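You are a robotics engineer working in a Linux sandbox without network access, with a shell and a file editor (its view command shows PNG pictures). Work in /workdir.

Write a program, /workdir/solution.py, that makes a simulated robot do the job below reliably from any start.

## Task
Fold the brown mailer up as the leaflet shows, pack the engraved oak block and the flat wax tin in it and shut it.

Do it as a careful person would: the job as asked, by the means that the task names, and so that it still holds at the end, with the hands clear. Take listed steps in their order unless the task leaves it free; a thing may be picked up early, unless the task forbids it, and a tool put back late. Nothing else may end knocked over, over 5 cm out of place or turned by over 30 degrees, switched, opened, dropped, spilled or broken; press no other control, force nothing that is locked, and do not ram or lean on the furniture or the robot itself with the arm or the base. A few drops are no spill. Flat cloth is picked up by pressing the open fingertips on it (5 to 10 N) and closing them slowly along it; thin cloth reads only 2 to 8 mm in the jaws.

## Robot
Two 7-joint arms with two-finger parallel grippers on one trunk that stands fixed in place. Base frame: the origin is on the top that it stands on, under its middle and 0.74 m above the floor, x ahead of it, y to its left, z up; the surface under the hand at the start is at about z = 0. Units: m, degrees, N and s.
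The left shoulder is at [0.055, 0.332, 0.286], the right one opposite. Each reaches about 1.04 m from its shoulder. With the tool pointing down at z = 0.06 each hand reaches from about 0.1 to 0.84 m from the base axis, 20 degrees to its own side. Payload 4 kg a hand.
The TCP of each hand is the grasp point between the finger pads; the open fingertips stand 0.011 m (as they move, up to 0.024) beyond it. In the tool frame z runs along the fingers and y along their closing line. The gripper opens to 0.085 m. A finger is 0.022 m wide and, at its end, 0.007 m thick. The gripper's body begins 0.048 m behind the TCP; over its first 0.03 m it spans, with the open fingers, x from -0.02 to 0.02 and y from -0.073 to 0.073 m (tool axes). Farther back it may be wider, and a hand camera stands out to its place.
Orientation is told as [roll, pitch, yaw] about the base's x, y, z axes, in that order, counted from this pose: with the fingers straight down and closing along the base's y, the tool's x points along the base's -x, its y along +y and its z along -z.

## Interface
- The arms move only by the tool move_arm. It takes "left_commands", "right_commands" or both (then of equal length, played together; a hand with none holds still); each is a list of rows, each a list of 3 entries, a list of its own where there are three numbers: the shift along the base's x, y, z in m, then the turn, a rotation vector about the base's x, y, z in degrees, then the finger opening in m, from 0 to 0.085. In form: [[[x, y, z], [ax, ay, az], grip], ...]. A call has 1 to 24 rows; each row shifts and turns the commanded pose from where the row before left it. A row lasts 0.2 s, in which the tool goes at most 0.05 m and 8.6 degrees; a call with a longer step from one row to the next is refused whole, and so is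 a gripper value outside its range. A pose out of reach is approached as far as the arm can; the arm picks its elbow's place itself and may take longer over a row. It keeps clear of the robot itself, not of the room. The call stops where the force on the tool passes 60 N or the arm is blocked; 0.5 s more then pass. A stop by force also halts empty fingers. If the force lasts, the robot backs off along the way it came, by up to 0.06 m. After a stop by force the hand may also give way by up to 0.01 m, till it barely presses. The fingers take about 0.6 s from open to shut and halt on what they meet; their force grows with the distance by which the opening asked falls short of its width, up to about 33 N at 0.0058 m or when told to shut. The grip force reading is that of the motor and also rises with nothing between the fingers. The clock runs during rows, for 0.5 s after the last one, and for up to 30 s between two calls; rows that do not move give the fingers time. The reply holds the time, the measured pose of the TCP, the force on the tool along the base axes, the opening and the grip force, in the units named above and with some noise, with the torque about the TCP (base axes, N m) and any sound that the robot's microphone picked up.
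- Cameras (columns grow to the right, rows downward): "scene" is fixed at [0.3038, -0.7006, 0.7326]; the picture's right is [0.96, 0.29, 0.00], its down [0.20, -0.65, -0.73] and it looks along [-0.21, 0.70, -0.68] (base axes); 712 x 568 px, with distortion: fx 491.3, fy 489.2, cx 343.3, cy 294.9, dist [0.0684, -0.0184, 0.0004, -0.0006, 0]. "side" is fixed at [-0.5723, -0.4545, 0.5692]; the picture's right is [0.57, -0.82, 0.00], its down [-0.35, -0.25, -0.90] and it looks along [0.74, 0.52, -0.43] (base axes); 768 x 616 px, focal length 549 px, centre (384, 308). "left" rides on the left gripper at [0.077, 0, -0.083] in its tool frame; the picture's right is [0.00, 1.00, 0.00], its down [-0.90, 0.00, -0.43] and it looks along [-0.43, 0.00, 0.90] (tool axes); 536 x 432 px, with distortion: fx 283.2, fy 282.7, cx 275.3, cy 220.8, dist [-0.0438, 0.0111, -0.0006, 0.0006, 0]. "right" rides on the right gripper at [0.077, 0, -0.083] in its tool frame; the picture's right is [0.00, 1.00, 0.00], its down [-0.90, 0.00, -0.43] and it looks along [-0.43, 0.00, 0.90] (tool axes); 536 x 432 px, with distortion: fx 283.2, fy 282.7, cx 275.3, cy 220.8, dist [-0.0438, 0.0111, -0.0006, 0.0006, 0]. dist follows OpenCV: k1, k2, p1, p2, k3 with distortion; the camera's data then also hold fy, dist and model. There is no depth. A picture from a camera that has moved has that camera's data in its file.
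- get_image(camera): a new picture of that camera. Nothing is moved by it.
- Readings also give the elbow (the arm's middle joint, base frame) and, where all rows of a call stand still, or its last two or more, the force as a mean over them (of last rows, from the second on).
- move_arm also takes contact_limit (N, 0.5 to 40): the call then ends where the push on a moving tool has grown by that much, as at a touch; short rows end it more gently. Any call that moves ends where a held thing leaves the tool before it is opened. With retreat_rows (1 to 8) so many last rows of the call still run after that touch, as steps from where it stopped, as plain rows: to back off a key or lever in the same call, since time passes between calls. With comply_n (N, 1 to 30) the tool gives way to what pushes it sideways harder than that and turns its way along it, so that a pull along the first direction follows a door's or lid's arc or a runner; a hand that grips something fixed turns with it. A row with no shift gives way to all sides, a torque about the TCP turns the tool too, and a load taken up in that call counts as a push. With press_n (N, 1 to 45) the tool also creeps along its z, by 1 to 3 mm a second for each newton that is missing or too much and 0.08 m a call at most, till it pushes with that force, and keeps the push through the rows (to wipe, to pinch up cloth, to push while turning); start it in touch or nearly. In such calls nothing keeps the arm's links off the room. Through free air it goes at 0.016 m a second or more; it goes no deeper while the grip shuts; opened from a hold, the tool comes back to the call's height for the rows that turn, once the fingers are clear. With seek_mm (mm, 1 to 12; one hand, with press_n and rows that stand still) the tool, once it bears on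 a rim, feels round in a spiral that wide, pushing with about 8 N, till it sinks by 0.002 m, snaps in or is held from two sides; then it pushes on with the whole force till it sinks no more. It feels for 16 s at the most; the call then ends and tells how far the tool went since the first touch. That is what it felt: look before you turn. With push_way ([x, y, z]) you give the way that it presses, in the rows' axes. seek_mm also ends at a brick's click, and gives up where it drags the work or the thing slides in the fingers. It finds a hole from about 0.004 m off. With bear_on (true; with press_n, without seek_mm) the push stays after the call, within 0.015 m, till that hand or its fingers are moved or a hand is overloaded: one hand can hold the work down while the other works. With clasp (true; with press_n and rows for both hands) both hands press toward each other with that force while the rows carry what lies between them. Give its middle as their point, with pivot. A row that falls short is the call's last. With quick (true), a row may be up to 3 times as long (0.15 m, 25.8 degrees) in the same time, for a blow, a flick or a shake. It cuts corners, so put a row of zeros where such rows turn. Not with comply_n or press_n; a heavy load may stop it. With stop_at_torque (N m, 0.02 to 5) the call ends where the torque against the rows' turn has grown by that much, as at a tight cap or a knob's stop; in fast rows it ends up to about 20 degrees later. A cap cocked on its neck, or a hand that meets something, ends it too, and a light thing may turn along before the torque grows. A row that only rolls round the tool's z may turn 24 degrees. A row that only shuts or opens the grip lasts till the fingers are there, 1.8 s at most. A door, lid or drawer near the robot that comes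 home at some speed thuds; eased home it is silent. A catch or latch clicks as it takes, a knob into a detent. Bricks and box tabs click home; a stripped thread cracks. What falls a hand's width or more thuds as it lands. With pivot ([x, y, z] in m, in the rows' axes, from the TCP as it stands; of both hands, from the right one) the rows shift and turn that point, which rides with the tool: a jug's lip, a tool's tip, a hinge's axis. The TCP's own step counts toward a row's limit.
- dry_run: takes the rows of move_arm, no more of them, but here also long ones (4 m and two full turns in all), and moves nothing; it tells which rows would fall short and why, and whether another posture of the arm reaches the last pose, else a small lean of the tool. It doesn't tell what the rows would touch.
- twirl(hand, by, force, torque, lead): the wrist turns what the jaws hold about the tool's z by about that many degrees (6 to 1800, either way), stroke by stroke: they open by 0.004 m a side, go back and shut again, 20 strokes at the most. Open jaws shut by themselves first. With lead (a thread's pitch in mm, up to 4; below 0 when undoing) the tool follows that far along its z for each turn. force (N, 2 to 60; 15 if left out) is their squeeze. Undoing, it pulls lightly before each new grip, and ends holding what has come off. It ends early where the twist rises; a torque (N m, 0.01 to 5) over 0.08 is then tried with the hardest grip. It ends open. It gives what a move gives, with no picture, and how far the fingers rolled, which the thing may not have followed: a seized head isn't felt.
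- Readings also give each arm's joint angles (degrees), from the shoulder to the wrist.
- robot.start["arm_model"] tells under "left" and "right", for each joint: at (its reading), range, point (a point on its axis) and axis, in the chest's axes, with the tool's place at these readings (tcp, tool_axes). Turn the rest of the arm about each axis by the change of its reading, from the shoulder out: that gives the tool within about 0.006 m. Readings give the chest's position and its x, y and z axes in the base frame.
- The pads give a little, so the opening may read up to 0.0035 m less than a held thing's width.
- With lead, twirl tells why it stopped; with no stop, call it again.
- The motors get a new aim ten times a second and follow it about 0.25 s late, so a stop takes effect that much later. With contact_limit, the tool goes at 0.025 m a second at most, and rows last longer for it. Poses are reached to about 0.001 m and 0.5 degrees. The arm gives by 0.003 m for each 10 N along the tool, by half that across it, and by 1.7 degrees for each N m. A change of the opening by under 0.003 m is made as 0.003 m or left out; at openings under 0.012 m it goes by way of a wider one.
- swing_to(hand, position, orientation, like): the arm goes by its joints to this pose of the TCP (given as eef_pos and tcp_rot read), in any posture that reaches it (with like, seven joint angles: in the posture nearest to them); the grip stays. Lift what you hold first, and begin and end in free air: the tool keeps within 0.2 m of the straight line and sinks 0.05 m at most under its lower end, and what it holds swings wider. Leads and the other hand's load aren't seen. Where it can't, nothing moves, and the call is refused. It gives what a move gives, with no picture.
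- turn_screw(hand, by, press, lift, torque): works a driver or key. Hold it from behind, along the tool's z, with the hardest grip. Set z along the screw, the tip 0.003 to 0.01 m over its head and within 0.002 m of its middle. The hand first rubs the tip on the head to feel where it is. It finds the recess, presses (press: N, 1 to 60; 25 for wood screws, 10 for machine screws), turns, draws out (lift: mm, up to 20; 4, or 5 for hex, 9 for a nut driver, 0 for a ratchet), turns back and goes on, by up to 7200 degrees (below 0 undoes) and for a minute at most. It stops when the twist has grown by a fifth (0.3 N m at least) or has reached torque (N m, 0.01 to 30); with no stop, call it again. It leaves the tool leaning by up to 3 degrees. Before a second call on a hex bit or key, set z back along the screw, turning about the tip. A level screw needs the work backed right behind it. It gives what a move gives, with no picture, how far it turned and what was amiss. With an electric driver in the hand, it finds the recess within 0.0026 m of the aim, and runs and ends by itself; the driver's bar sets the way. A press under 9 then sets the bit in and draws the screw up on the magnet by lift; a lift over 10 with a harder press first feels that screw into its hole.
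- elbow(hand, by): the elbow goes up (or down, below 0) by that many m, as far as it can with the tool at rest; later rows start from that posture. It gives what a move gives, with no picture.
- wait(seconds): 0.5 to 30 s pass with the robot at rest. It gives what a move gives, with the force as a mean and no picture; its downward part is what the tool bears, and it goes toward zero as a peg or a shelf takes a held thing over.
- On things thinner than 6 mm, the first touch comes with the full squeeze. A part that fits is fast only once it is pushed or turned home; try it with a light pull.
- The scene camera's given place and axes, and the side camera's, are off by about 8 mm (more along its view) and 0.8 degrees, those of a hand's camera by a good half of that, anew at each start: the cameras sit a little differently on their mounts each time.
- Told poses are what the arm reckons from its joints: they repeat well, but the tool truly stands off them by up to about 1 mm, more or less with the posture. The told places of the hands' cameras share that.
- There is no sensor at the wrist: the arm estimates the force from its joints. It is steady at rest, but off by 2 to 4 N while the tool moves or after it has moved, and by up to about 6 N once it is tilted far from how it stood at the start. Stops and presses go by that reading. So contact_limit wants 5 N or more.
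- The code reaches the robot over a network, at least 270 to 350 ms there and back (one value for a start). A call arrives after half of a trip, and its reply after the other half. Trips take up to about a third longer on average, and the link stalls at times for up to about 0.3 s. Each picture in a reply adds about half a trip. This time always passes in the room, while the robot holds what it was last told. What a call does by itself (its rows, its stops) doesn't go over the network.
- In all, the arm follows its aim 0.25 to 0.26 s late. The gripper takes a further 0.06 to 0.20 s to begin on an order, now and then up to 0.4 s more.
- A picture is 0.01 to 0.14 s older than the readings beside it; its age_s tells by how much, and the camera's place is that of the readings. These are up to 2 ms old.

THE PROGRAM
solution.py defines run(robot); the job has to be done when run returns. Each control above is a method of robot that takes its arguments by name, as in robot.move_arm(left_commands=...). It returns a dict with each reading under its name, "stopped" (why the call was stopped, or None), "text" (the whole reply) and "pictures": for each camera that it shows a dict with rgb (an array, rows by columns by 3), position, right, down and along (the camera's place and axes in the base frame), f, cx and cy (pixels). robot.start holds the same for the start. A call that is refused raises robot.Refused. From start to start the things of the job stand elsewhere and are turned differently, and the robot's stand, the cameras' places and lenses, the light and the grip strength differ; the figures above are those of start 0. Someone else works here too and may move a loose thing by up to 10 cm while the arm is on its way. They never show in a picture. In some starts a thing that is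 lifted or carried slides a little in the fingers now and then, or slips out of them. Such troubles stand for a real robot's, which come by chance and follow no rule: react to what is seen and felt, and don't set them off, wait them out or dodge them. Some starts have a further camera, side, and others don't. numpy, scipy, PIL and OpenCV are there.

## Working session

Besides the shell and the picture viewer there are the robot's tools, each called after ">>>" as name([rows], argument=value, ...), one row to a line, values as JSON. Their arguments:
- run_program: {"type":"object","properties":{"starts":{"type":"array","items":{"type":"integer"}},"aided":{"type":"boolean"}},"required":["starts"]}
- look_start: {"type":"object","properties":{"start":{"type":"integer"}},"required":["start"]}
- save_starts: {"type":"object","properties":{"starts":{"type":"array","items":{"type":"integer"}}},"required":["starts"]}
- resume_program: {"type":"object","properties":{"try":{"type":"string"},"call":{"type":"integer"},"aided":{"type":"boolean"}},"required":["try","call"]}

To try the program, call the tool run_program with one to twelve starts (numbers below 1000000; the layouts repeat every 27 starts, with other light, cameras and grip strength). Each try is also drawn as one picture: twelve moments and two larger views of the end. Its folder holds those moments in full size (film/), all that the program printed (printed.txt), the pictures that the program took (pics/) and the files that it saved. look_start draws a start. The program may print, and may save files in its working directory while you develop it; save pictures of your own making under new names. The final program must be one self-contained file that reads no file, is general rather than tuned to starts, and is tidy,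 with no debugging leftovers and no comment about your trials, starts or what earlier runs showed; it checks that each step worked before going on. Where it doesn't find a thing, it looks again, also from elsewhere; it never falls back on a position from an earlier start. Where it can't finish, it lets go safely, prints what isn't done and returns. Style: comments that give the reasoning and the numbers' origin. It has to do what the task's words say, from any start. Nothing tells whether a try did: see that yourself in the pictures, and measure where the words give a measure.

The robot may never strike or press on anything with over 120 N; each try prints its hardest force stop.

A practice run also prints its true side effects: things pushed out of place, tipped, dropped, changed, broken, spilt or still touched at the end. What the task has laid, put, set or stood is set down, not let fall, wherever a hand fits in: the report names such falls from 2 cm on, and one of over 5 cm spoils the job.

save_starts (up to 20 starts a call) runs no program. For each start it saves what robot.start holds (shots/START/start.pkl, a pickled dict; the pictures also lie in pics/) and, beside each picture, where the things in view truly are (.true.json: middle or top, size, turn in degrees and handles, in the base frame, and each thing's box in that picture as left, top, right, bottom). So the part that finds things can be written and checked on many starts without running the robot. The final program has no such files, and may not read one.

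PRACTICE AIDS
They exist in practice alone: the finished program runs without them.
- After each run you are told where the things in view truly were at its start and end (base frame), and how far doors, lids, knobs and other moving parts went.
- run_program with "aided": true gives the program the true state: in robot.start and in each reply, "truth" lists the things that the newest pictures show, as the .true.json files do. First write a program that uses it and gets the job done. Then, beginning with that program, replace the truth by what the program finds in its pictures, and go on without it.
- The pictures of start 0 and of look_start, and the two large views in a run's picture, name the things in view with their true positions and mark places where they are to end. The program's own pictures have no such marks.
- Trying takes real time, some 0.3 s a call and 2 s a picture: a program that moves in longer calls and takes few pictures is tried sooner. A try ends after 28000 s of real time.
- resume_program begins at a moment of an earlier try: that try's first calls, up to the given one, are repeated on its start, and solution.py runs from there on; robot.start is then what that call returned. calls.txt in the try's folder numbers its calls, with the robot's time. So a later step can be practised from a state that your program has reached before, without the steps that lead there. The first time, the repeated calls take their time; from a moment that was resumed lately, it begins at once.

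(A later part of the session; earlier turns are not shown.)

```bash
cd /workdir && cat final/a_geo.py final/b_arms.py
```

```text
"""Folds a die-cut mailer, packs an oak block and a wax tin in it and shuts it.

Lengths are in mm and angles in degrees. A hand's pose is that of the tip of its shut fingers.
Poses on the mailer are given in its own frame: the origin under the middle of its base, u from
the front wall toward the lid, v to the left, z up.

Creased card springs back to about 0.56 of the angle at which it was held, so every flap is folded
well past its place and held there for some seconds. The blank weighs next to nothing, so one hand
holds it while the other folds.
"""
import itertools
import re

import cv2
import numpy as np
from scipy import ndimage, optimize
from scipy.spatial.transform import Rotation


class Trouble(Exception):
    """A step did not go as planned."""


# ---------------------------------------------------------------- geometry

def sind(angle):
    return np.sin(np.radians(angle))


def cosd(angle):
    return np.cos(np.radians(angle))


def vec(*parts):
    return np.array(parts, float)


def unit(v):
    return np.asarray(v, float) / np.linalg.norm(v)


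def bearing(v):
    return np.degrees(np.arctan2(v[1], v[0]))


def wrap(angle):
    return (angle + 180) % 360 - 180


def turn(rotvec):
    return Rotation.from_rotvec(np.array(rotvec, float), degrees=True).as_matrix()


def turn_of(matrix):
    return Rotation.from_matrix(matrix).as_rotvec(degrees=True)


def axes(z, x):
    """The rotation with this z axis and its x axis as near to `x` as can be."""
    z = unit(z)
    x = unit(np.asarray(x, float) - z * np.dot(x, z))
    return np.array([x, np.cross(z, x), z]).T


class Frame:
    """A rotation R and a place p. Calling it maps points out of the frame."""

    def __init__(self, R=np.eye(3), p=(0, 0, 0)):
        self.R, self.p = R, np.array(p, float)

    def __call__(self, points):
        return np.asarray(points, float) @ self.R.T + self.p

    def __matmul__(self, other):
        return Frame(self.R @ other.R, self(other.p))

    def inverse(self):
        return Frame(self.R.T, -self.p @ self.R)

    def shifted(self, *by):
        return Frame(self.R, self.p + by)

    def backed(self, by):
        """Drawn back along the fingers."""
        return Frame(self.R, self.p - by * self.R[:, 2])

    def at_height(self, z):
        return Frame(self.R, (*self.p[:2], z))

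    def on_side(self, side):
        """A hand pose written for the left side (1), mirrored for the right (-1)."""
        mirror = np.diag([1., side, 1.])
        return Frame(mirror @ self.R @ mirror, mirror @ self.p)

    @property
    def yaw(self):
        return bearing(self.R[:, 0])


def flat(x, y, yaw=0):
    """The frame of a thing that lies on the table."""
    return Frame(turn([0, 0, yaw]), (x, y, 0))


def aim(lean_u=0, lean_v=0, camera=180):
    """Tool axes: the wrist leans toward +u and +v, the camera stands out toward that bearing."""
    z = -unit([np.tan(np.radians(lean_u)), np.tan(np.radians(lean_v)), 1])
    x = vec(cosd(camera), sind(camera), 0)
    x[2] = -(x @ z) / z[2]
    return axes(z, x)


def pose(u, v, z, *attitude):
    return Frame(aim(*attitude), (u, v, z))


# ---------------------------------------------------------------- the things

CARD = 3.0
HALF_DEPTH = 61.4    # from the middle of the base to the front and back creases
WALL = 67.0          # height of a wall, crease to edge
LID = 119.5          # lid, from its hinge to the tuck's crease
LID_HINGE = HALF_DEPTH + WALL
TUCK_HINGE = LID_HINGE + LID
BLOCK = (100., 52., 19.)
TIN = (55., 55., 20.)


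def die_cut():
    """The blank as measured in pictures of it.

    For each panel: its parent, a point on its crease, the way it runs from there, its outline."""
    panels = {
        'base': (None, None, None, [(-61.4, -103.2), (61.4, -103.2), (61.4, 103.2), (-61.4, 103.2)]),
        'front': ('base', (-61.4, 0), (-1, 0), [(-61.4, -100), (-61.4, 100), (-128.5, 100), (-128.5, 11),
                                                (-121, 8), (-117.5, 0), (-121, -8), (-128.5, -11),
                                                (-128.5, -100)]),
        'back': ('base', (61.4, 0), (1, 0), [(61.4, -100), (128.5, -100), (128.5, 100), (61.4, 100)]),
        'lid': ('back', (128.5, 0), (1, 0), [(128.5, -92), (248, -92), (248, 92), (128.5, 92)]),
        'tuck': ('lid', (248, 0), (1, 0), [(248, -88), (291, -88), (305, -82), (311, -68), (311, 68),
                                           (305, 82), (291, 88), (248, 88)])}
    left = (('front ear', 'front', [(-65, 100), (-65, 158.5), (-111, 158.5), (-126, 132), (-127, 100)]),
            ('back ear', 'back', [(65, 100), (127, 100), (126, 132), (111, 158.5), (65, 158.5)]),
            ('outer', 'base', [(-63, 103.2), (63, 103.2), (63, 170.2), (-63, 170.2)]),
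            ('top', '{} outer', [(-60, 170.2), (60, 170.2), (60, 177), (-60, 177)]),
            ('inner', '{} top', [(-59, 177), (59, 177), (56, 243.5), (-56, 243.5)]),
            ('wing', 'lid', [(131, 92), (243, 92), (223, 151), (185, 151), (171, 144), (155, 132), (141, 116),
                             (131, 96)]))
    for (hand, side), (name, parent, outline) in itertools.product(SIDE.items(), left):
        panels[f'{hand} {name}'] = (parent.format(hand), (0, side * outline[0][1]), (0, side),
                                    [(u, side * v) for u, v in outline])
    return panels


SIDE = {'left': 1, 'right': -1}
OTHER = {'left': 'right', 'right': 'left'}
PANELS = die_cut()


def folded(angles):
    """For each panel, the frame that takes its flat coordinates to where these folds put them."""
    frames = {'base': Frame()}
    for name, (parent, crease, way, _) in PANELS.items():
        if parent:
            R = turn(vec(way[1], -way[0], 0) * angles.get(name, 0))
            crease = vec(*crease, CARD / 2)
            frames[name] = frames[parent] @ Frame(R, crease - R @ crease)
    return frames


# ---------------------------------------------------------------- the arms

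TIP = 24.            # the shut fingertips stand this far beyond the TCP
WRIST = 334.         # and this far from the wrist's centre (arm_model)
UPPER_ARM, FOREARM = 421., 314.
SHOULDER = vec(60, 330, 286)   # the left one
PAD = (11., 7.)      # a fingertip's half width and its thickness
DOWN = np.diag([-1., 1., -1.])
LANE = 310.          # travelling height: over the upright lid (251) and the leaflet (265)
NEAR, FAR = 256., 705.   # the elbow's stops keep the wrist between 254 and 735 from the shoulder
JOINT_LIMITS = vec(165, 120, 170, 170, 150, 112, 171)   # a few degrees inside the joints' ranges


def shortfall(opening):
    """How far open fingertips end short of shut ones: each swings on a 57.5 mm link."""
    return 57.5 - np.sqrt(57.5 ** 2 - (opening / 2 - 5.6) ** 2)


def from_shoulder(hand, tip):
    """The wrist as seen from the shoulder, mirrored to the left arm."""
    return tip.on_side(SIDE[hand]).backed(WRIST).p - SHOULDER


def posture(hand, tip):
    """Joint angles that reach a pose with the elbow on top."""
    wrist = from_shoulder(hand, tip)
    span = np.clip(np.linalg.norm(wrist), 200, UPPER_ARM + FOREARM - 1)

    def corner(a, b, opposite):
        return np.degrees(np.arccos((a * a + b * b - opposite ** 2) / (2 * a * b)))

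    elbow = 180 - corner(UPPER_ARM, FOREARM, span)
    lift = bearing((wrist[2], np.hypot(*wrist[:2]))) - corner(UPPER_ARM, span, FOREARM)
    forearm = turn([0, 0, bearing(wrist)]) @ turn([0, lift + elbow, 0])
    R = forearm.T @ tip.on_side(SIDE[hand]).R
    roll, bend, spin = Rotation.from_matrix(R).as_euler('ZYZ', degrees=True)
    if abs(roll) > 135:
        roll, bend, spin = wrap(roll + 180), -bend, spin + 180
    return vec(-bearing(wrist), lift, 0, elbow, roll, bend, wrap(spin - 180))


def beads(start, end, radius):
    """A rod as a row of balls (x, y, z, radius)."""
    count = 2 + int(np.linalg.norm(np.subtract(end, start)) / (0.8 * radius))
    return np.c_[np.linspace(start, end, count), np.full(count, radius)]


# The camera mast with its foot and bracket, and the columns under the two shoulders.
COLUMNS = {hand: beads((60, 330 * side, 15), (60, 330 * side, 290), 49) for hand, side in SIDE.items()}
TRUNK = np.vstack([[(0, 0, 12, 56)], beads((0, 0, 110), (-110, 0, 735), 22), *COLUMNS.values(),
                   beads((-90, 10, 102), (52, 10, 102), 21), beads((-90, -10, 102), (52, -10, 102), 21)])
ARM_GAP = 28.   # the robot keeps one arm about this far from the other
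# Behind the fingers: palm, camera, its bracket and the wrist, in the tip's frame.
PALM = np.vstack([[(0, 20, -112, 31), (0, -20, -112, 31), (55, 0, -123, 26), (78, 0, -123, 26), (-35, 0, -130, 25),
                   (57, 22, -177, 28), (57, -22, -177, 28)], beads((0, 0, -175), (0, 0, -WRIST), 47)])


def hand_balls(tip, opening):
    half, short = opening / 2, shortfall(opening)
    finger = np.array([(0, half + 4, -short - 11, 11), (0, half + 7, -short - 30, 12),
                       (0, half + 10, -short - 50, 16), (0, 0.7 * half + 27, -short - 70, 16),
                       (0, 0.3 * half + 46, -92, 16)])
    balls = np.vstack([finger, finger * (1, -1, 1, 1), PALM])
    return np.c_[tip(balls[:, :3]), balls[:, 3]]


def gap(balls, others):
    """The least distance between two sets of balls."""
    apart = np.linalg.norm(balls[:, None, :3] - others[:, :3], axis=2)
    return (apart - balls[:, 3:] - others[:, 3]).min()


def arm_balls(hand, tip, opening=0):
    """The hand and the forearm as they will stand at a pose."""
    heading, lift = posture(hand, tip)[:2]
    elbow = SHOULDER + UPPER_ARM * vec(sind(lift) * cosd(heading), -sind(lift) * sind(heading), cosd(lift))
    return np.vstack([hand_balls(tip, opening), beads(tip.backed(WRIST).p, elbow * (1, SIDE[hand], 1), 46)])


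def feasible(hand, tip, opening=0, obstacles=TRUNK):
    if not NEAR <= np.linalg.norm(from_shoulder(hand, tip)) <= FAR or (abs(posture(hand, tip)) > JOINT_LIMITS).any():
        return False
    balls = arm_balls(hand, tip, opening)
    return gap(balls, obstacles) > 5 and gap(balls, COLUMNS[OTHER[hand]]) > ARM_GAP


def eased(hand, tip):
    """The pose, leant away from the shoulder about the fingertips as far as the elbow needs."""
    while np.linalg.norm(wrist := from_shoulder(hand, tip)) < NEAR + 4:
        outward = unit(wrist[:2]) * (1, SIDE[hand])
        tip = Frame(turn([-outward[1], outward[0], 0]) @ tip.R, tip.p)
    return tip


class Arms:
    """Moves the hands to absolute poses. `at` and `opening` hold what they were last told."""

    def __init__(self, robot):
        self.robot, self.reply = robot, robot.start
        self.at = {hand: self.measured(hand) for hand in SIDE}
        self.opening = {hand: min(85, self.width(hand)) for hand in SIDE}
        self.clicks = 0

    def measured(self, hand):
        R = Rotation.from_euler('xyz', self.reply[f'{hand}_tcp_rot'], degrees=True).as_matrix() @ DOWN
        return Frame(R, vec(*self.reply[f'{hand}_eef_pos']) * 1000).backed(-TIP)

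    def width(self, hand):
        return self.reply[f'{hand}_grip_width'] * 1000

    def balls(self, hand):
        """The arm and the hand where they are now."""
        tip, elbow = self.at[hand], vec(*self.reply[f'{hand}_elbow']) * 1000
        return np.vstack([hand_balls(tip, self.opening[hand]), beads(tip.backed(WRIST).p, elbow, 46),
                          beads(elbow, SHOULDER * (1, SIDE[hand], 1), 50)])

    def call(self, control, **arguments):
        try:
            self.reply = getattr(self.robot, control)(**arguments)
        except self.robot.Refused as refusal:
            raise Trouble(f'{control} was refused: {refusal}')
        self.clicks += sum(line.count('click') for line in self.reply['text'].split('\n')
                           if line.startswith('heard'))

    def wait(self, seconds):
        self.call('wait', seconds=seconds)

    def rows_through(self, plan, step):
        """Cuts each hand's way through its keys into as many rows as the slowest hand needs."""
        rows = {hand: [(self.at[hand], self.opening[hand])] for hand in plan}
        for keys in zip(*plan.values()):
            legs = {}
            for hand, key in zip(plan, keys):
                start, opening = rows[hand][-1]
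                goal, wanted = key if isinstance(key, tuple) else (key, opening)
                legs[hand] = start, opening, turn_of(goal.R @ start.R.T), goal.p - start.p, wanted - opening
            count = 1 + int(max(max(np.linalg.norm(spin) / 8, np.linalg.norm(shift) / step)
                                for _, _, spin, shift, _ in legs.values()) - 1e-6)
            for hand, (start, opening, spin, shift, widen) in legs.items():
                rows[hand] += [(Frame(turn(spin * t) @ start.R, start.p + shift * t), opening + widen * t)
                               for t in np.arange(1, count + 1) / count]
        return {hand: way[1:] for hand, way in rows.items()}

    def play(self, plan, step=35, **options):
        """Takes the hands through their keys, each a pose or (pose, opening), `step` mm a row.

        Returns False if a touch that was asked for (contact_limit) ended the move."""
        rows = self.rows_through(plan, step)
        done, total = 0, len(next(iter(rows.values())))
        while done < total:
            commands = {}
            for hand, way in rows.items():
                tcps = [self.at[hand].backed(TIP)] + [tip.backed(TIP) for tip, _ in way[done:done + 24]]
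                commands[f'{hand}_commands'] = [
                    [list((b.p - a.p) / 1000), list(turn_of(b.R @ a.R.T)), float(np.clip(opening, 0, 85)) / 1000]
                    for a, b, (_, opening) in zip(tcps, tcps[1:], way[done:])]
            self.call('move_arm', **commands, **options)
            stopped = self.reply['stopped'] or ('out of reach' if 'out of reach' in self.reply['text'] else '')
            row = re.search(r'row (\d+)', stopped)
            done = min(total, done + (int(row[1]) if row else 24))
            for hand, way in rows.items():
                self.at[hand], self.opening[hand] = way[done - 1]
            if not stopped:
                continue
            # A stop ends the push of both hands, also of one that was holding still.
            self.at = {hand: self.measured(hand) for hand in SIDE}
            if 'left the tool' in stopped:
                # A flap that springs off the fingers is reported like this too, so the move goes
                # on. Whoever carries something checks the fingers' width.
                rest = {hand: way[done - 1:] for hand, way in rows.items()}
                return self.play(rest, step, **options)
            if 'contact_limit' in options:
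                return False
            raise Trouble(stopped)
        return True

    def move(self, hand, *keys, **options):
        return self.play({hand: keys}, **options)

    def grip(self, hand, opening):
        self.move(hand, (self.at[hand], opening))

    def swing(self, hand, tip):
        """Goes by the joints. Rows would let the shoulder's joints drift toward their stops."""
        self.call('swing_to', hand=hand, position=list(tip.backed(TIP).p / 1000), like=list(posture(hand, tip)),
                  orientation=list(Rotation.from_matrix(tip.R @ DOWN).as_euler('xyz', degrees=True)))
        self.at[hand] = self.measured(hand) if self.reply['stopped'] else tip
        if self.reply['stopped']:
            raise Trouble(self.reply['stopped'])

    def travel(self, hand, goal, opening):
        """Up, over and down to a pose in free air. Up there the hand hangs straight, within reach."""
        def over(tip):
            outward = tip.p[:2] - SHOULDER[:2] * (1, SIDE[hand])
            excess = max(0, np.linalg.norm(outward) - 590)
            options = [pose(*(tip.p[:2] - excess * unit(outward)), LANE, 0, 0, tip.yaw + by) for by in (0, 15, -15)]
            return min(options, key=lambda option: max(160, abs(posture(hand, option)[6] - posture(hand, tip)[6]),
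                                                       abs(posture(hand, option)[6])))

        if self.at[hand].p[2] < LANE - 40:
            self.swing(hand, over(self.at[hand]))
        if abs(opening - self.opening[hand]) > 1:
            self.grip(hand, opening)
        if goal.p[2] < LANE - 40:
            self.swing(hand, over(goal))
        self.swing(hand, goal)

    def lower(self, hand, by):
        """Goes down by so much, or till it touches something. Returns whether it did."""
        return not self.move(hand, self.at[hand].shifted(0, 0, -by), step=5, contact_limit=7)
```

```bash
cd /workdir && cat final/c_eyes.py
```

```text
# ---------------------------------------------------------------- shapes as the cameras see them

class Slab:
    """An upright prism: its faces, and points along its edges."""

    def __init__(self, outline, height):
        low = np.c_[np.array(outline, float), np.zeros(len(outline))]
        high = low + (0, 0, height)
        after = np.roll(np.arange(len(low)), -1)
        self.corners = np.vstack([low, high])
        self.faces = [np.arange(len(low)), np.arange(len(low)) + len(low)]
        self.faces += [np.array([i, j, j + len(low), i + len(low)]) for i, j in enumerate(after)]
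        self.points = np.vstack([np.linspace(a, b, 1 + int(np.linalg.norm(b - a) / 6), endpoint=False)
                                 for ring in (low, high) for a, b in zip(ring, ring[after])])


CARD_SLABS = {name: Slab(panel[3], CARD) for name, panel in PANELS.items()}
ITEM_SLABS = {'block': Slab([(a * BLOCK[0] / 2, b * BLOCK[1] / 2) for a, b in ((1, 1), (-1, 1), (-1, -1), (1, -1))],
                            BLOCK[2]),
              'tin': Slab([TIN[0] / 2 * vec(cosd(a), sind(a)) for a in range(0, 360, 15)], TIN[2])}


def mailer_shape(place, angles):
    return [(CARD_SLABS[name], place @ frame) for name, frame in folded(angles).items()]


def item_shape(name, place):
    return [(ITEM_SLABS[name], place)]


def edge_points(shape):
    return np.vstack([frame(slab.points) for slab, frame in shape])


def paint(shape, size, to_pixels):
    """The silhouette of a shape, as a mask of that size."""
    mask = np.zeros(size, np.uint8)
    for slab, frame in shape:
        corners = np.round(to_pixels(frame(slab.corners)) * 16).astype(np.int32)
        for face in slab.faces:
            cv2.fillPoly(mask, [corners[face]], 1, shift=4)
    return mask


def grown(mask, by):
    return cv2.distanceTransform((mask == 0).astype(np.uint8), cv2.DIST_L2, 5) <= by


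# A plan of the table as far as the arms reach: rows along x, columns along y.
CELL, PLAN_CORNER, PLAN_SIZE = 4.0, vec(-260, -860), (230, 430)


def to_plan(points):
    """(column, row) of the cells under these points."""
    return ((np.asarray(points)[..., :2] - PLAN_CORNER) / CELL)[..., ::-1]


def sample(image, pixels):
    return ndimage.map_coordinates(image, pixels.T[::-1], order=1, mode='nearest')


def footprint(shape):
    return paint(shape, PLAN_SIZE, to_plan) > 0


class View:
    """A hand camera's picture without its distortion, and what in it the robot hides."""

    def __init__(self, hand, picture, mount, balls):
        self.hand = hand
        self.told = Frame(np.array([picture[axis] for axis in ('right', 'down', 'along')]).T,
                          vec(*picture['position']) * 1000)
        self.camera = self.told @ mount
        self.lens = np.array([[picture['f'], 0, picture['cx']],
                              [0, picture.get('fy', picture['f']), picture['cy']], [0, 0, 1]])
        rgb = cv2.undistort(np.float32(picture['rgb']), self.lens, vec(*picture.get('dist', [0] * 5)))
        # Ratios of the colours do not change with light and shade.
        red, green, blue = np.log(cv2.GaussianBlur(rgb, (0, 0), 0.9) + 6).transpose(2, 0, 1)
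        self.warmth, self.greenness = red - blue, green - (red + blue) / 2
        hidden = np.uint8(rgb.max(axis=2) < 12)
        hidden[[0, -1]] = hidden[:, [0, -1]] = 1
        for *centre, radius in balls:
            seen = self.camera.inverse()(centre)
            if seen[2] > 1.5 * radius:
                reach = self.lens[0, 0] * (radius + 4) * np.linalg.norm(seen) / seen[2] ** 2
                cv2.circle(hidden, np.int32(self.pixels(np.array([centre]))[0]), int(reach), 1, -1)
        self.clear = ~grown(hidden, 3)

    def pixels(self, points, camera=None):
        seen = (camera or self.camera).inverse()(points) @ self.lens.T
        return seen[:, :2] / np.maximum(seen[:, 2:], 20)

    def on_plan(self, image, height=0):
        """The image laid onto the plan, as if all in it were at that height."""
        cells = np.array([[0, CELL, PLAN_CORNER[0]], [CELL, 0, PLAN_CORNER[1]], [0, 0, height]])
        cells[:, 2] -= self.camera.p
        return cv2.warpPerspective(np.float32(image), self.lens @ self.camera.R.T @ cells, PLAN_SIZE[::-1],
                                   flags=cv2.INTER_LINEAR | cv2.WARP_INVERSE_MAP)

    def sort_colours(self, table):
        """Card and oak are 0.47 warmer than the grey table; floor and paper less than 0.2."""
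        warmth, greenness = self.warmth - table[0], self.greenness - table[1]
        tint = np.hypot(*(cv2.GaussianBlur(part, (0, 0), 1.5) for part in (warmth, greenness)))
        self.masks = {'brown': (warmth > 0.27) & (greenness < 0.2), 'bare': tint < 0.065,
                      'green': ndimage.binary_fill_holes((greenness > 0.16) & (warmth < 0.3))}
        self.outside = {}
        for colour in ('brown', 'green'):
            mask = np.uint8(self.masks[colour])
            self.outside[colour] = (cv2.distanceTransform(1 - mask, cv2.DIST_L2, 5)
                                    - cv2.distanceTransform(mask, cv2.DIST_L2, 5) + mask - 0.5)

    def silhouette(self, shape):
        return paint(shape, self.clear.shape, self.pixels)

    def rim(self, shape):
        """Which of the shape's edge points lie on its silhouette, in plain view."""
        pixels = self.pixels(edge_points(shape))
        depth = cv2.distanceTransform(self.silhouette(shape), cv2.DIST_L2, 5)
        return (sample(depth, pixels) < 1.6) & (sample(np.float32(self.clear), pixels) > 0.99)


def fit(views, colour, shape_of, start, slack, cameras_of=None):
    """The numbers with which shape_of(numbers) has the outline that the views show in that colour.

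    `slack` is how far each number may be off. The weight of far misses falls from pass to pass, so
    that neighbours of the same colour and things in the way count little in the end."""
    cameras_of = cameras_of or (lambda numbers: [view.camera for view in views])
    numbers = start = np.array(start, float)
    for tolerance in (12, 5, 2, 1):
        for view, camera in zip(views, cameras_of(numbers)):
            view.camera = camera
        rims = [view.rim(shape_of(numbers)) for view in views]

        def misses(trial):
            points = edge_points(shape_of(trial))
            off = np.concatenate([sample(view.outside[colour], view.pixels(points[rim], camera))
                                  for view, rim, camera in zip(views, rims, cameras_of(trial))])
            return np.r_[tolerance * np.arctan(off / tolerance), 8 * (trial - start) / slack]

        def slopes(trial):
            return np.array([misses(trial + nudge) - misses(trial - nudge)
                             for nudge in np.diag(slack) / 40]).T * 20 / slack

        numbers = optimize.least_squares(misses, numbers, slopes, x_scale=slack, max_nfev=8).x
    return numbers


def misfit(views, shape):
    """In how many pixels the shape and the brown in the pictures disagree."""
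    return sum((((view.silhouette(shape) > 0) != view.masks['brown']) & view.clear).sum() for view in views)


def rim_misses(views, shape, moves):
    """For each move of the whole shape, the mean distance in pixels from its rim to a brown outline.

    It is capped at 12, so that things in the way count little; what is out of view counts 8."""
    points, misses = edge_points(shape), []
    for view in views:
        rim = points[view.rim(shape)][::3]
        chart = np.where(view.clear, np.minimum(abs(view.outside['brown']), 12), 8)
        pixels = view.pixels(np.vstack([move(rim) for move in moves]))
        misses.append(sample(chart, pixels).reshape(len(moves), -1))
    misses = np.hstack(misses)
    return misses.mean(axis=1) if misses.shape[1] > 15 else np.full(len(moves), 12.)


def shares(views, height=0, without=()):
    """For each colour, a plan of the share of the views that show it; 0 where none sees the cell."""
    clear = [view.clear & ~grown(view.silhouette(without), 3) for view in views]
    seen = np.maximum(0.5, sum(view.on_plan(mask, height) for view, mask in zip(views, clear)))
    return {colour: sum(view.on_plan(mask & view.masks[colour], height) for view, mask in zip(views, clear)) / seen
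            for colour in views[0].masks}


def search(inside, around, shape_at, yaws):
    """The place where a shape covers most of one plan and is ringed by most of another, and its score."""
    half = int(np.linalg.norm(edge_points(shape_at(Frame())), axis=1).max() / CELL) + 8
    inside, around = (cv2.copyMakeBorder(np.float32(plan), *[half] * 4, cv2.BORDER_CONSTANT) for plan in (inside, around))
    best = (None, -np.inf)
    for yaw in yaws:
        body = paint(shape_at(flat(0, 0, yaw)), (2 * half + 1,) * 2, lambda points: points[:, 1::-1] / CELL + half)
        ring = grown(body, 7) & ~grown(body, 2)
        score = sum(cv2.matchTemplate(plan, np.float32(part / part.sum()), cv2.TM_CCORR)
                    for plan, part in ((inside, body), (around, ring)))
        cell = np.unravel_index(score.argmax(), score.shape)
        if score[cell] > best[1]:
            best = flat(*(PLAN_CORNER + CELL * vec(*cell)), yaw), score[cell]
    return best


def numbers_of(place):
    return [*place.p[:2], place.yaw]


class Eyes:
    """Finds the things in the hand cameras' pictures."""

    def __init__(self, arms):
        self.arms = arms
        self.mount = {hand: Frame() for hand in SIDE}   # how each camera sits off its told place
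        self.table = {}                                 # the table's colour in each camera

    def view(self, hand):
        picture = self.arms.robot.get_image(camera=hand)['pictures'][hand]
        view = View(hand, picture, self.mount[hand], np.vstack([TRUNK] + [self.arms.balls(h) for h in SIDE]))
        if hand in self.table:
            view.sort_colours(self.table[hand])
        return view

    def learn_table(self, views):
        """Before the shoulders lie the blank and the table, which is the bluer of the two."""
        near = footprint([(Slab([(60, -400), (270, -400), (270, 400), (60, 400)], 0), Frame())])
        for hand in SIDE:
            own = [view for view in views if view.hand == hand]
            warmth, greenness = np.hstack([[view.on_plan(part)[near & (view.on_plan(view.clear) > 0.99)]
                                            for part in (view.warmth, view.greenness)] for view in own])
            grey = warmth < np.percentile(warmth, 10) + 0.15
            self.table[hand] = np.median(warmth[grey]), np.median(greenness[grey])
            for view in own:
                view.sort_colours(self.table[hand])

    def find_blank(self, views):
        """Finds the flat blank anywhere. Seen from several sides, it also shows how the cameras sit."""
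        plan = shares(views)
        place, score = search(plan['brown'] - plan['bare'], -plan['brown'],
                              lambda at: mailer_shape(at, {}), range(0, 360, 4))
        if score < 0.6:   # 1 if all of it is brown and nothing round it is
            return None

        def mounts(numbers):
            return {hand: Frame(turn(part[3:]), part[:3]) for hand, part in zip(SIDE, numbers[3:].reshape(2, 6))}

        # The mounts are said to be off by about 4.5 mm and 0.45 degrees.
        slack = vec(20, 20, 5, *[4.5, 4.5, 4.5, 0.45, 0.45, 0.45] * 2)
        numbers = fit(views, 'brown', lambda n: mailer_shape(flat(*n[:3]), {}), numbers_of(place) + [0] * 12, slack,
                      lambda n: [view.told @ mounts(n)[view.hand] for view in views])
        self.mount = mounts(numbers)
        return flat(*numbers[:3])

    @staticmethod
    def follow_mailer(views, place, angles, loose):
        """The mailer's place and the angles of its loose panels, starting from what is believed.

        If that does not match the pictures, it has been moved: shifts up to 120 mm are tried."""
        def parts(numbers):
            return flat(*numbers[:3]), {**angles, **dict(zip(loose, numbers[3:]))}

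        def fitted(start):
            numbers = fit(views, 'brown', lambda n: mailer_shape(*parts(n)),
                          numbers_of(start) + [angles[name] for name in loose], vec(20, 20, 5, *[8] * len(loose)))
            return rim_misses(views, mailer_shape(*parts(numbers)), [Frame()])[0], *parts(numbers)

        best = fitted(place)
        if best[0] > 2.5:
            shifts = range(-120, 121, 10)
            trials = [place @ flat(*move) for move in itertools.product(shifts, shifts, range(-30, 31, 6))]
            misses = rim_misses(views, mailer_shape(place, angles), [trial @ place.inverse() for trial in trials])
            best = min([best] + [fitted(trials[i]) for i in np.argsort(misses)[:3]], key=lambda found: found[0])
        if best[0] > 5:
            raise Trouble('the mailer is not to be made out in the pictures')
        return best[1:]

    @staticmethod
    def find_item(name, views, mailer):
        """Where the block or the tin lies, or None. Oak cannot be told from the mailer behind it."""
        colour, yaws = ('brown', range(0, 180, 6)) if name == 'block' else ('green', [0])
        plan = shares(views, height=14, without=mailer if name == 'block' else ())
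        place, score = search(plan[colour], plan['bare'] - plan[colour], lambda at: item_shape(name, at), yaws)
        if score < (1.1 if name == 'block' else 0.7):   # 1 for its colour, and 1 more for bare table all round
            return None
        return flat(*fit(views, colour, lambda n: item_shape(name, flat(*n)), numbers_of(place), vec(20, 20, 20)))
```

```bash
cd /workdir && cat final/d_plan.py
```

```text
# ---------------------------------------------------------------- where the work is done

# Both hands reach the strip before the mast, 0.15 to 0.3 m out. The mailer is brought there and
# shifted from step to step, so that no wrist has to come nearer to its shoulder than it can.
FRONT_STAND = flat(185, 130, 18)   # the front edge is clear of the mast
BACK_STAND = flat(150, 130, 27)    # no part of the hand behind the flat lid is over 0.5 m out
FOLD_STAND = flat(228, -40)
BOX_STAND = flat(222, 20)
TUCK_STAND = flat(212, 55)
WATCH = pose(310, 260, 330, 0, 0, 70)   # an idle left hand looks on from here
LOOKOUTS = (pose(270, 520, 400, 0, 0, 0), pose(300, 150, 400, 0, 0, 0),
            pose(230, 190, 300, 0, 0, -75), pose(220, 170, 300, 0, 0, 90))
MORE_LOOKOUTS = (pose(330, 330, 400, 0, 0, 110), pose(120, 640, 400, 0, 0, 20), pose(380, 420, 400, 0, 0, -100))


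def side_stand(side, x, y):
    """For work on one side, the mailer stands toward the other."""
    return flat(x, -side * y)


def between(start, end, share, turned):
    return flat(*(start.p + share * (end.p - start.p))[:2], start.yaw + share * turned)


def straight_way(start, end):
    return [between(start, end, share, wrap(end.yaw - start.yaw)) for share in np.linspace(0, 1, 9)]


def clear_way(start, end):
    """A way for the mailer on which its raised front wall and its side panels stay before the trunk.

    A half turn goes anticlockwise: the lid then swings out on the right."""
    turned = (end.yaw - start.yaw + 90) % 360 - 90
    wall = flat(-HALF_DEPTH, 0)
    raised = np.vstack([beads((-HALF_DEPTH - lean, -150, z), (-HALF_DEPTH - lean, 150, z), 14)
                        for lean, z in ((3, 15), (13, 55))])
    corners = [(u, v, 0) for u in (-56, 56) for v in (-244, 244)]
    way = [start]
    for share in np.linspace(0, 1, 9 + int(abs(turned) / 6))[1:-1]:
        place = between(start @ wall, end @ wall, share, turned) @ wall.inverse()
        while gap(np.c_[place(raised[:, :3]), raised[:, 3]], TRUNK) < 8 or place(corners)[:, 0].min() < -5:
            place = place.shifted(3, 0, 0)
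        way.append(place)
    return way + [end]


def pinch_at(v, camera, z=5, lean_v=0):
    """Fingers astride the front wall. Deep down they also hold the base flat."""
    return pose(-HALF_DEPTH, v, z, 0, lean_v, camera)


def pinch_reach(hand, grip, way):
    """How many places far this pinch takes the mailer along a way."""
    if not (feasible(hand, way[0] @ grip, 55) and feasible(hand, way[0] @ grip.shifted(-7, 0, 130), 85)):
        return 0
    return len(list(itertools.takewhile(lambda place: feasible(hand, place @ grip, 40), way)))


def plan_pinch(way):
    """The hand and the pinch that take the mailer farthest along a way, and how many places far."""
    options = [(hand, pinch_at(v, camera)) for v in (25, -25, 0, 50, -50, 75, -75)
               for hand in ('right', 'left') for camera in (90, -90)]
    return max(((*option, pinch_reach(*option, way)) for option in options), key=lambda plan: plan[2])


def behind(name, angles, point, R):
    """The fingertips against the outside of a folded panel, at a point of the flat blank."""
    panel = folded(angles)[name]
    sides = np.clip(-4 * panel.R[:, 2] @ R[:, :2], -1, 1)
    return Frame(R, panel((*point, 0)) + R[:, :2] @ (sides * PAD))


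def front_arc(v, camera, lean):
    """No finger gets under flat card. So its side bears on the cut edge, 7 mm too near the crease,
    and takes the edge up by friction; from 70 degrees on it pushes on the wall's face."""
    keys = [pose(-132.5, v, -1.2, 0, 0, camera)]
    for angle in range(5, 91, 5):
        bite, under = np.interp(angle, (0, 20, 50, 70), (7, 8, 6, 0)), np.interp(angle, (0, 25, 50, 70), (2.7, 4, 6, 14))
        keys.append(pose(bite - HALF_DEPTH - PAD[0] - WALL * cosd(angle) - 1.5 * sind(angle), v,
                         1.5 + WALL * sind(angle) - under, 0, 0, camera))
    return keys + [behind('front', {'front': angle}, (-HALF_DEPTH - 52, v), aim(lean * (angle - 90) / 43, 0, camera))
                   for angle in range(98, 134, 7)]


def plan_front(box):
    """(holder, its pose, lifter, its keys) for the front wall where the blank lies, or None.

    Both work on one line across the crease; off it, the push would turn the blank."""
    plans = []
    for lifter, v in itertools.product(SIDE, (25, -25, 55, -55)):
        holder, arcs, presses = OTHER[lifter], [], []
        for camera, lean in itertools.product((180, 0), (0, -15, -30)):
            keys = front_arc(v, camera, lean)
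            outmost = [box @ key for key in (keys[0].shifted(-16, 0, 0), keys[18], keys[-1])]
            if all(feasible(lifter, key) for key in outmost) and feasible(lifter, outmost[0].shifted(0, 0, 130), 85):
                arcs.append((abs(lean) / 2, keys, np.vstack([arm_balls(lifter, key) for key in outmost])))
        for u, lean_u, lean_v, camera in itertools.product((5, 25, 45), (0, 14, 28), (0, 12, -12), (90, -90, 0)):
            press = pose(u, v, CARD, lean_u, lean_v, camera)
            if arcs and feasible(holder, box @ press) and feasible(holder, box @ press.shifted(0, 0, 130), 85):
                presses.append((lean_u / 2 + abs(lean_v) + u / 5, press, arm_balls(holder, box @ press)))
        for (effort, keys, swept), (more, press, balls) in itertools.product(arcs, presses):
            if (apart := gap(swept, balls)) > 15:
                plans.append((effort + more + abs(v) / 10 - min(apart, 40), (holder, press, lifter, keys)))
    return min(plans, key=lambda plan: plan[0])[1] if plans else None


# ---------------------------------------------------------------- the block and the tin

ITEM_WIDTH = {'block': BLOCK[1], 'tin': TIN[0]}
ITEM_HOVER = 110.
# In the box: where each goes, and the bearings that the camera may have. The open knuckles span
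# 126 mm and the box is 117 deep, so the fingers close across the box or on a diagonal.
BERTHS = {'block': ((0, -27), (180,)), 'tin': ((-3, 38), (135, -135))}


def grasps(name, place, leans):
    """Poses that take an item by its sides. They lean about the closing line, so the pads lie flat."""
    cameras = (place.yaw, place.yaw + 180) if name == 'block' else sorted(range(0, 360, 15), key=lambda a: a % 90)
    return [flat(*place.p[:2], camera) @ pose(0, 0, 3 + PAD[0] * abs(sind(lean)) / 2, lean, 0, 0)
            for lean in leans for camera in cameras]


def fence(table):
    """Points where the table that was seen ends ahead. What stands there, like the leaflet, is
    taken to lean back by half its height; the hands never go further out than 505 mm."""
    first = int((240 - PLAN_CORNER[0]) / CELL)
    ends = 240 + CELL * np.argmin(ndimage.binary_closing(table, iterations=5)[first:], axis=0)
    return np.array([(min(505, max(280, x) + z / 2), PLAN_CORNER[1] + CELL * column, z, 0)
                     for column, x in list(enumerate(ends))[::7] for z in range(10, 400, 45)])


def item_way(hand, grasp, goal, box, turned, pace, limit):
    """Carries low, in an arc round the shoulder that is cut off at x = limit.

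    The hand turns `pace` times as fast as it goes. A standing box is entered over a side wall."""
    stops = [grasp.p[:2], goal]
    if box is not None:
        stops.insert(1, box((-20, np.copysign(210, box.inverse()(grasp.p)[1]), 0))[:2])
    centre = SHOULDER[:2] * (1, SIDE[hand])
    for share in np.linspace(0, 1, 21):
        heading, radius = (np.interp(share, np.linspace(0, 1, len(stops)), [measure(stop - centre) for stop in stops])
                           for measure in (bearing, np.linalg.norm))
        outmost = max(limit, grasp.p[0] - 600 * share, goal[0] - 600 * (1 - share)) - centre[0]
        point = centre + min(radius, outmost / max(cosd(heading), 0.01)) * vec(cosd(heading), sind(heading))
        lift = 32 if box is None else np.interp(np.linalg.norm(point - box.p[:2]), (190, 230), (88, 32))
        yield eased(hand, Frame(turn([0, 0, min(1, share * pace) * turned]) @ grasp.R, (*point, grasp.p[2] + lift)))


def plan_transfer(name, place, goals, leans, obstacles, box, skip):
    """(hand, grasp, keys, last pose) for the first goal (point, camera bearings) that a hand can serve.

    The `skip` best grasps come last, so that one that has failed is not tried again and again."""
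    opening, radius = ITEM_WIDTH[name] + 7, np.linalg.norm(ITEM_SLABS[name].corners[0])

    def reachable(hand, tip, opening):
        return all(feasible(hand, at, opening, obstacles[hand]) for at in (tip, tip.backed(ITEM_HOVER)))

    def checked(hand, way):
        keys = []
        for key in way:
            if not feasible(hand, key, opening, obstacles[hand]):
                return None
            if keys and (abs(posture(hand, key) - posture(hand, keys[-1])).max() > 90
                         or gap(np.array([[*key.p, radius]]), TRUNK) < -60 / len(keys) ** 2):
                return None
            keys.append(key)
        return keys

    picks = [(hand, grasp) for hand in SIDE for grasp in itertools.islice(
        (grasp for grasp in grasps(name, place, leans) if reachable(hand, grasp, 85)), 4)]
    picks.sort(key=lambda pick: round(pick[1].R[2, 2], 2))
    for (point, cameras), (hand, grasp) in itertools.product(goals, picks[skip:] + picks[:skip]):
        for turned in sorted((wrap(camera - grasp.yaw) for camera in cameras), key=abs):
            end = Frame(turn([0, 0, turned]) @ grasp.R, (*point, grasp.p[2]))
            if not reachable(hand, end, opening):
                continue
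            for style in itertools.product((turned, turned - np.copysign(360, turned)), (1, 2), (280, 240, 200)):
                if keys := checked(hand, item_way(hand, grasp, point, box, *style)):
                    return hand, grasp, keys, end
    return None


# ---------------------------------------------------------------- the folds, for the left side

BACK_LINE = 25.   # v of both hands at the flat lid: it keeps the holder off the mast


def lid_edge(angle, radius, under):
    """The side of the fingers on the tuck's cut edge, which is 248 from the back crease when flat."""
    return pose(HALF_DEPTH + radius * cosd(angle) + PAD[0], BACK_LINE, 1.5 + radius * sind(angle) - under)


# Up and over with the lid's far end. The way stays under that end even if only the lid's own hinge gives.
LID_SWEEP = [pose(u, BACK_LINE, z, lean) for u, z, lean in (
    (335, 5, 0), (317, 5, 0), (316, 23, 0), (305, 62, 0), (286, 96, 0), (259, 122, 0), (228, 140, 0), (193, 150, 5),
    (152, 152, 12), (112, 148, 18), (72, 140, 22))]


def back_stand(back):
    """Where the mailer stands at this angle of the back wall: the hand at the lid keeps its distance."""
    return between(BACK_STAND, FOLD_STAND, np.interp(back, (36, 105), (0, 1)), FOLD_STAND.yaw - BACK_STAND.yaw)


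# Round the front ear's crease, to 145 degrees.
FRONT_EAR = [pose(u, v, 32, 0, lean, 30) for u, v, lean in (
    (-86, 144, 0), (-76, 144, 0), (-54, 145, 0), (-30, 131, 0), (-17, 113, 6), (-15, 93, 9), (-26, 71, 12))]
# The back ear stands under the lid's wing. The hand reaches in low from the side and hooks it round,
# while the holder shifts the mailer (x, y) so that the hand stays in one place.
BACK_EAR = [((x, y), pose(*key)) for x, y, *key in (
    (195, 50, 60, 210, 100, 14, 20, 70), (168, 38, 120, 200, 60, 3, 36, 100), (168, 38, 120, 185, 18, 0, 40, 100),
    (168, 38, 120, 122, 16, 0, 40, 100), (188, 47, 98, 134, 18, 0, 40, 98), (208, 55, 77, 142, 20, 3, 39, 92),
    (226, 63, 52, 143, 24, 7, 34, 78), (232, 66, 32, 132, 28, 4, 28, 62), (232, 66, 20, 113, 31, -5, 22, 55),
    (232, 66, 19, 93, 32, -9, 16, 55), (232, 66, 30, 69, 32, -13, 12, 55))]
# The path of the side panel's free end as its three creases fold together, with the opening: shut
# fingers lift it upright, then the inner finger rolls it over while the outer one backs the wall.
SIDE_WALL = [(pose(*key), opening) for *key, opening in (
    (-9.5, 222.4, 30.3, 20, 31, -115, 0), (-9.2, 200.3, 61.9, 19, 29, -135, 0), (0, 173.3, 85.2, 16, 27, -155, 0),
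    (0, 142.8, 103.8, 13, 25, -170, 0), (0, 107.5, 112.3, 10, 25, -174, 0), (-3, 81.3, 104.3, 6, 25, -174, 20),
    (-4, 78.5, 79.4, 5, 25, -174, 50), (-4, 79, 53.6, 4, 25, -174, 66), (-4, 80.6, 36.2, 3, 22, -176, 57),
    (-3, 85.7, 28.7, 2, 17, 180, 45), (-3, 86, 10, 0, 4, 180, 42))]


def tray(**angles):
    """The panels' frames once the walls stand."""
    return folded({'back': 90, **{name.replace('_', ' '): angle for name, angle in angles.items()}})


def wing_grip(lid, wing, back=90, camera=-1, radius=84):
    """The wing between the pads, `radius` up the lid. The hand comes down along the lid, leaning 10
    degrees out, with its camera on the inner (-1) or outer side (1)."""
    panel = tray(back=back, lid=lid, left_wing=wing)['left wing']
    return panel @ Frame(axes((-cosd(10), -sind(10), 0), (0, camera, 0)), (LID_HINGE + radius, 128, CARD / 2))


def crank_grip(back, slope):
    """The grip that cranks the back wall: near the lid's hinge, or the load would pry the fingers open."""
    return wing_grip(slope - back, 0, back, camera=1, radius=56)


def tuck_grip(lid, tuck):
    return tray(lid=lid, tuck=tuck)['tuck'] @ Frame(axes((-1, 0, 0), (0, -1, 0)), (TUCK_HINGE + 28, 30, CARD / 2))


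def corner_hold(lid, wing, lean_u, lean_v, radius, opening=48):
    """Open fingers astride the corner of lid and wing, one pad's edge on each, `radius` up the lid."""
    R, panels = aim(lean_u, lean_v, 45), tray(lid=lid, left_wing=wing)
    rows, sums = [], []
    for panel in (panels['lid'], panels['left wing']):
        normal = -panel.R[:, 2]
        finger = R[:, 1] * np.sign(normal @ R[:, 1]) * opening / 2
        rows.append(normal)
        sums.append(normal @ (panel((200, 92, 0)) - finger + shortfall(opening) * R[:, 2])
                    + PAD[0] * abs(normal @ R[:, 0]))
    rows.append(panels['lid'].R[:, 0])
    sums.append(rows[2] @ (panels['lid']((LID_HINGE + radius, 0, 0)) - finger))
    return Frame(R, np.linalg.solve(rows, sums)), opening


def nose_hold(lid, tuck, down_tuck, up_lid, over_lid=0):
    """Open fingers astride the tuck's crease: one pad on the lid, the other on the tuck."""
    panels = tray(lid=lid, tuck=tuck)
    on_lid, on_tuck = panels['lid']((LID_HINGE + up_lid, 0, -over_lid)), panels['tuck']((TUCK_HINGE + down_tuck, 0, 0))
    opening, across = np.linalg.norm(on_lid - on_tuck), unit(on_lid - on_tuck)
    R = axes((across[2], 0, -across[0]), (0, 1, 0))
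    return Frame(R, (on_lid + on_tuck) / 2).backed(-shortfall(opening)), opening
```

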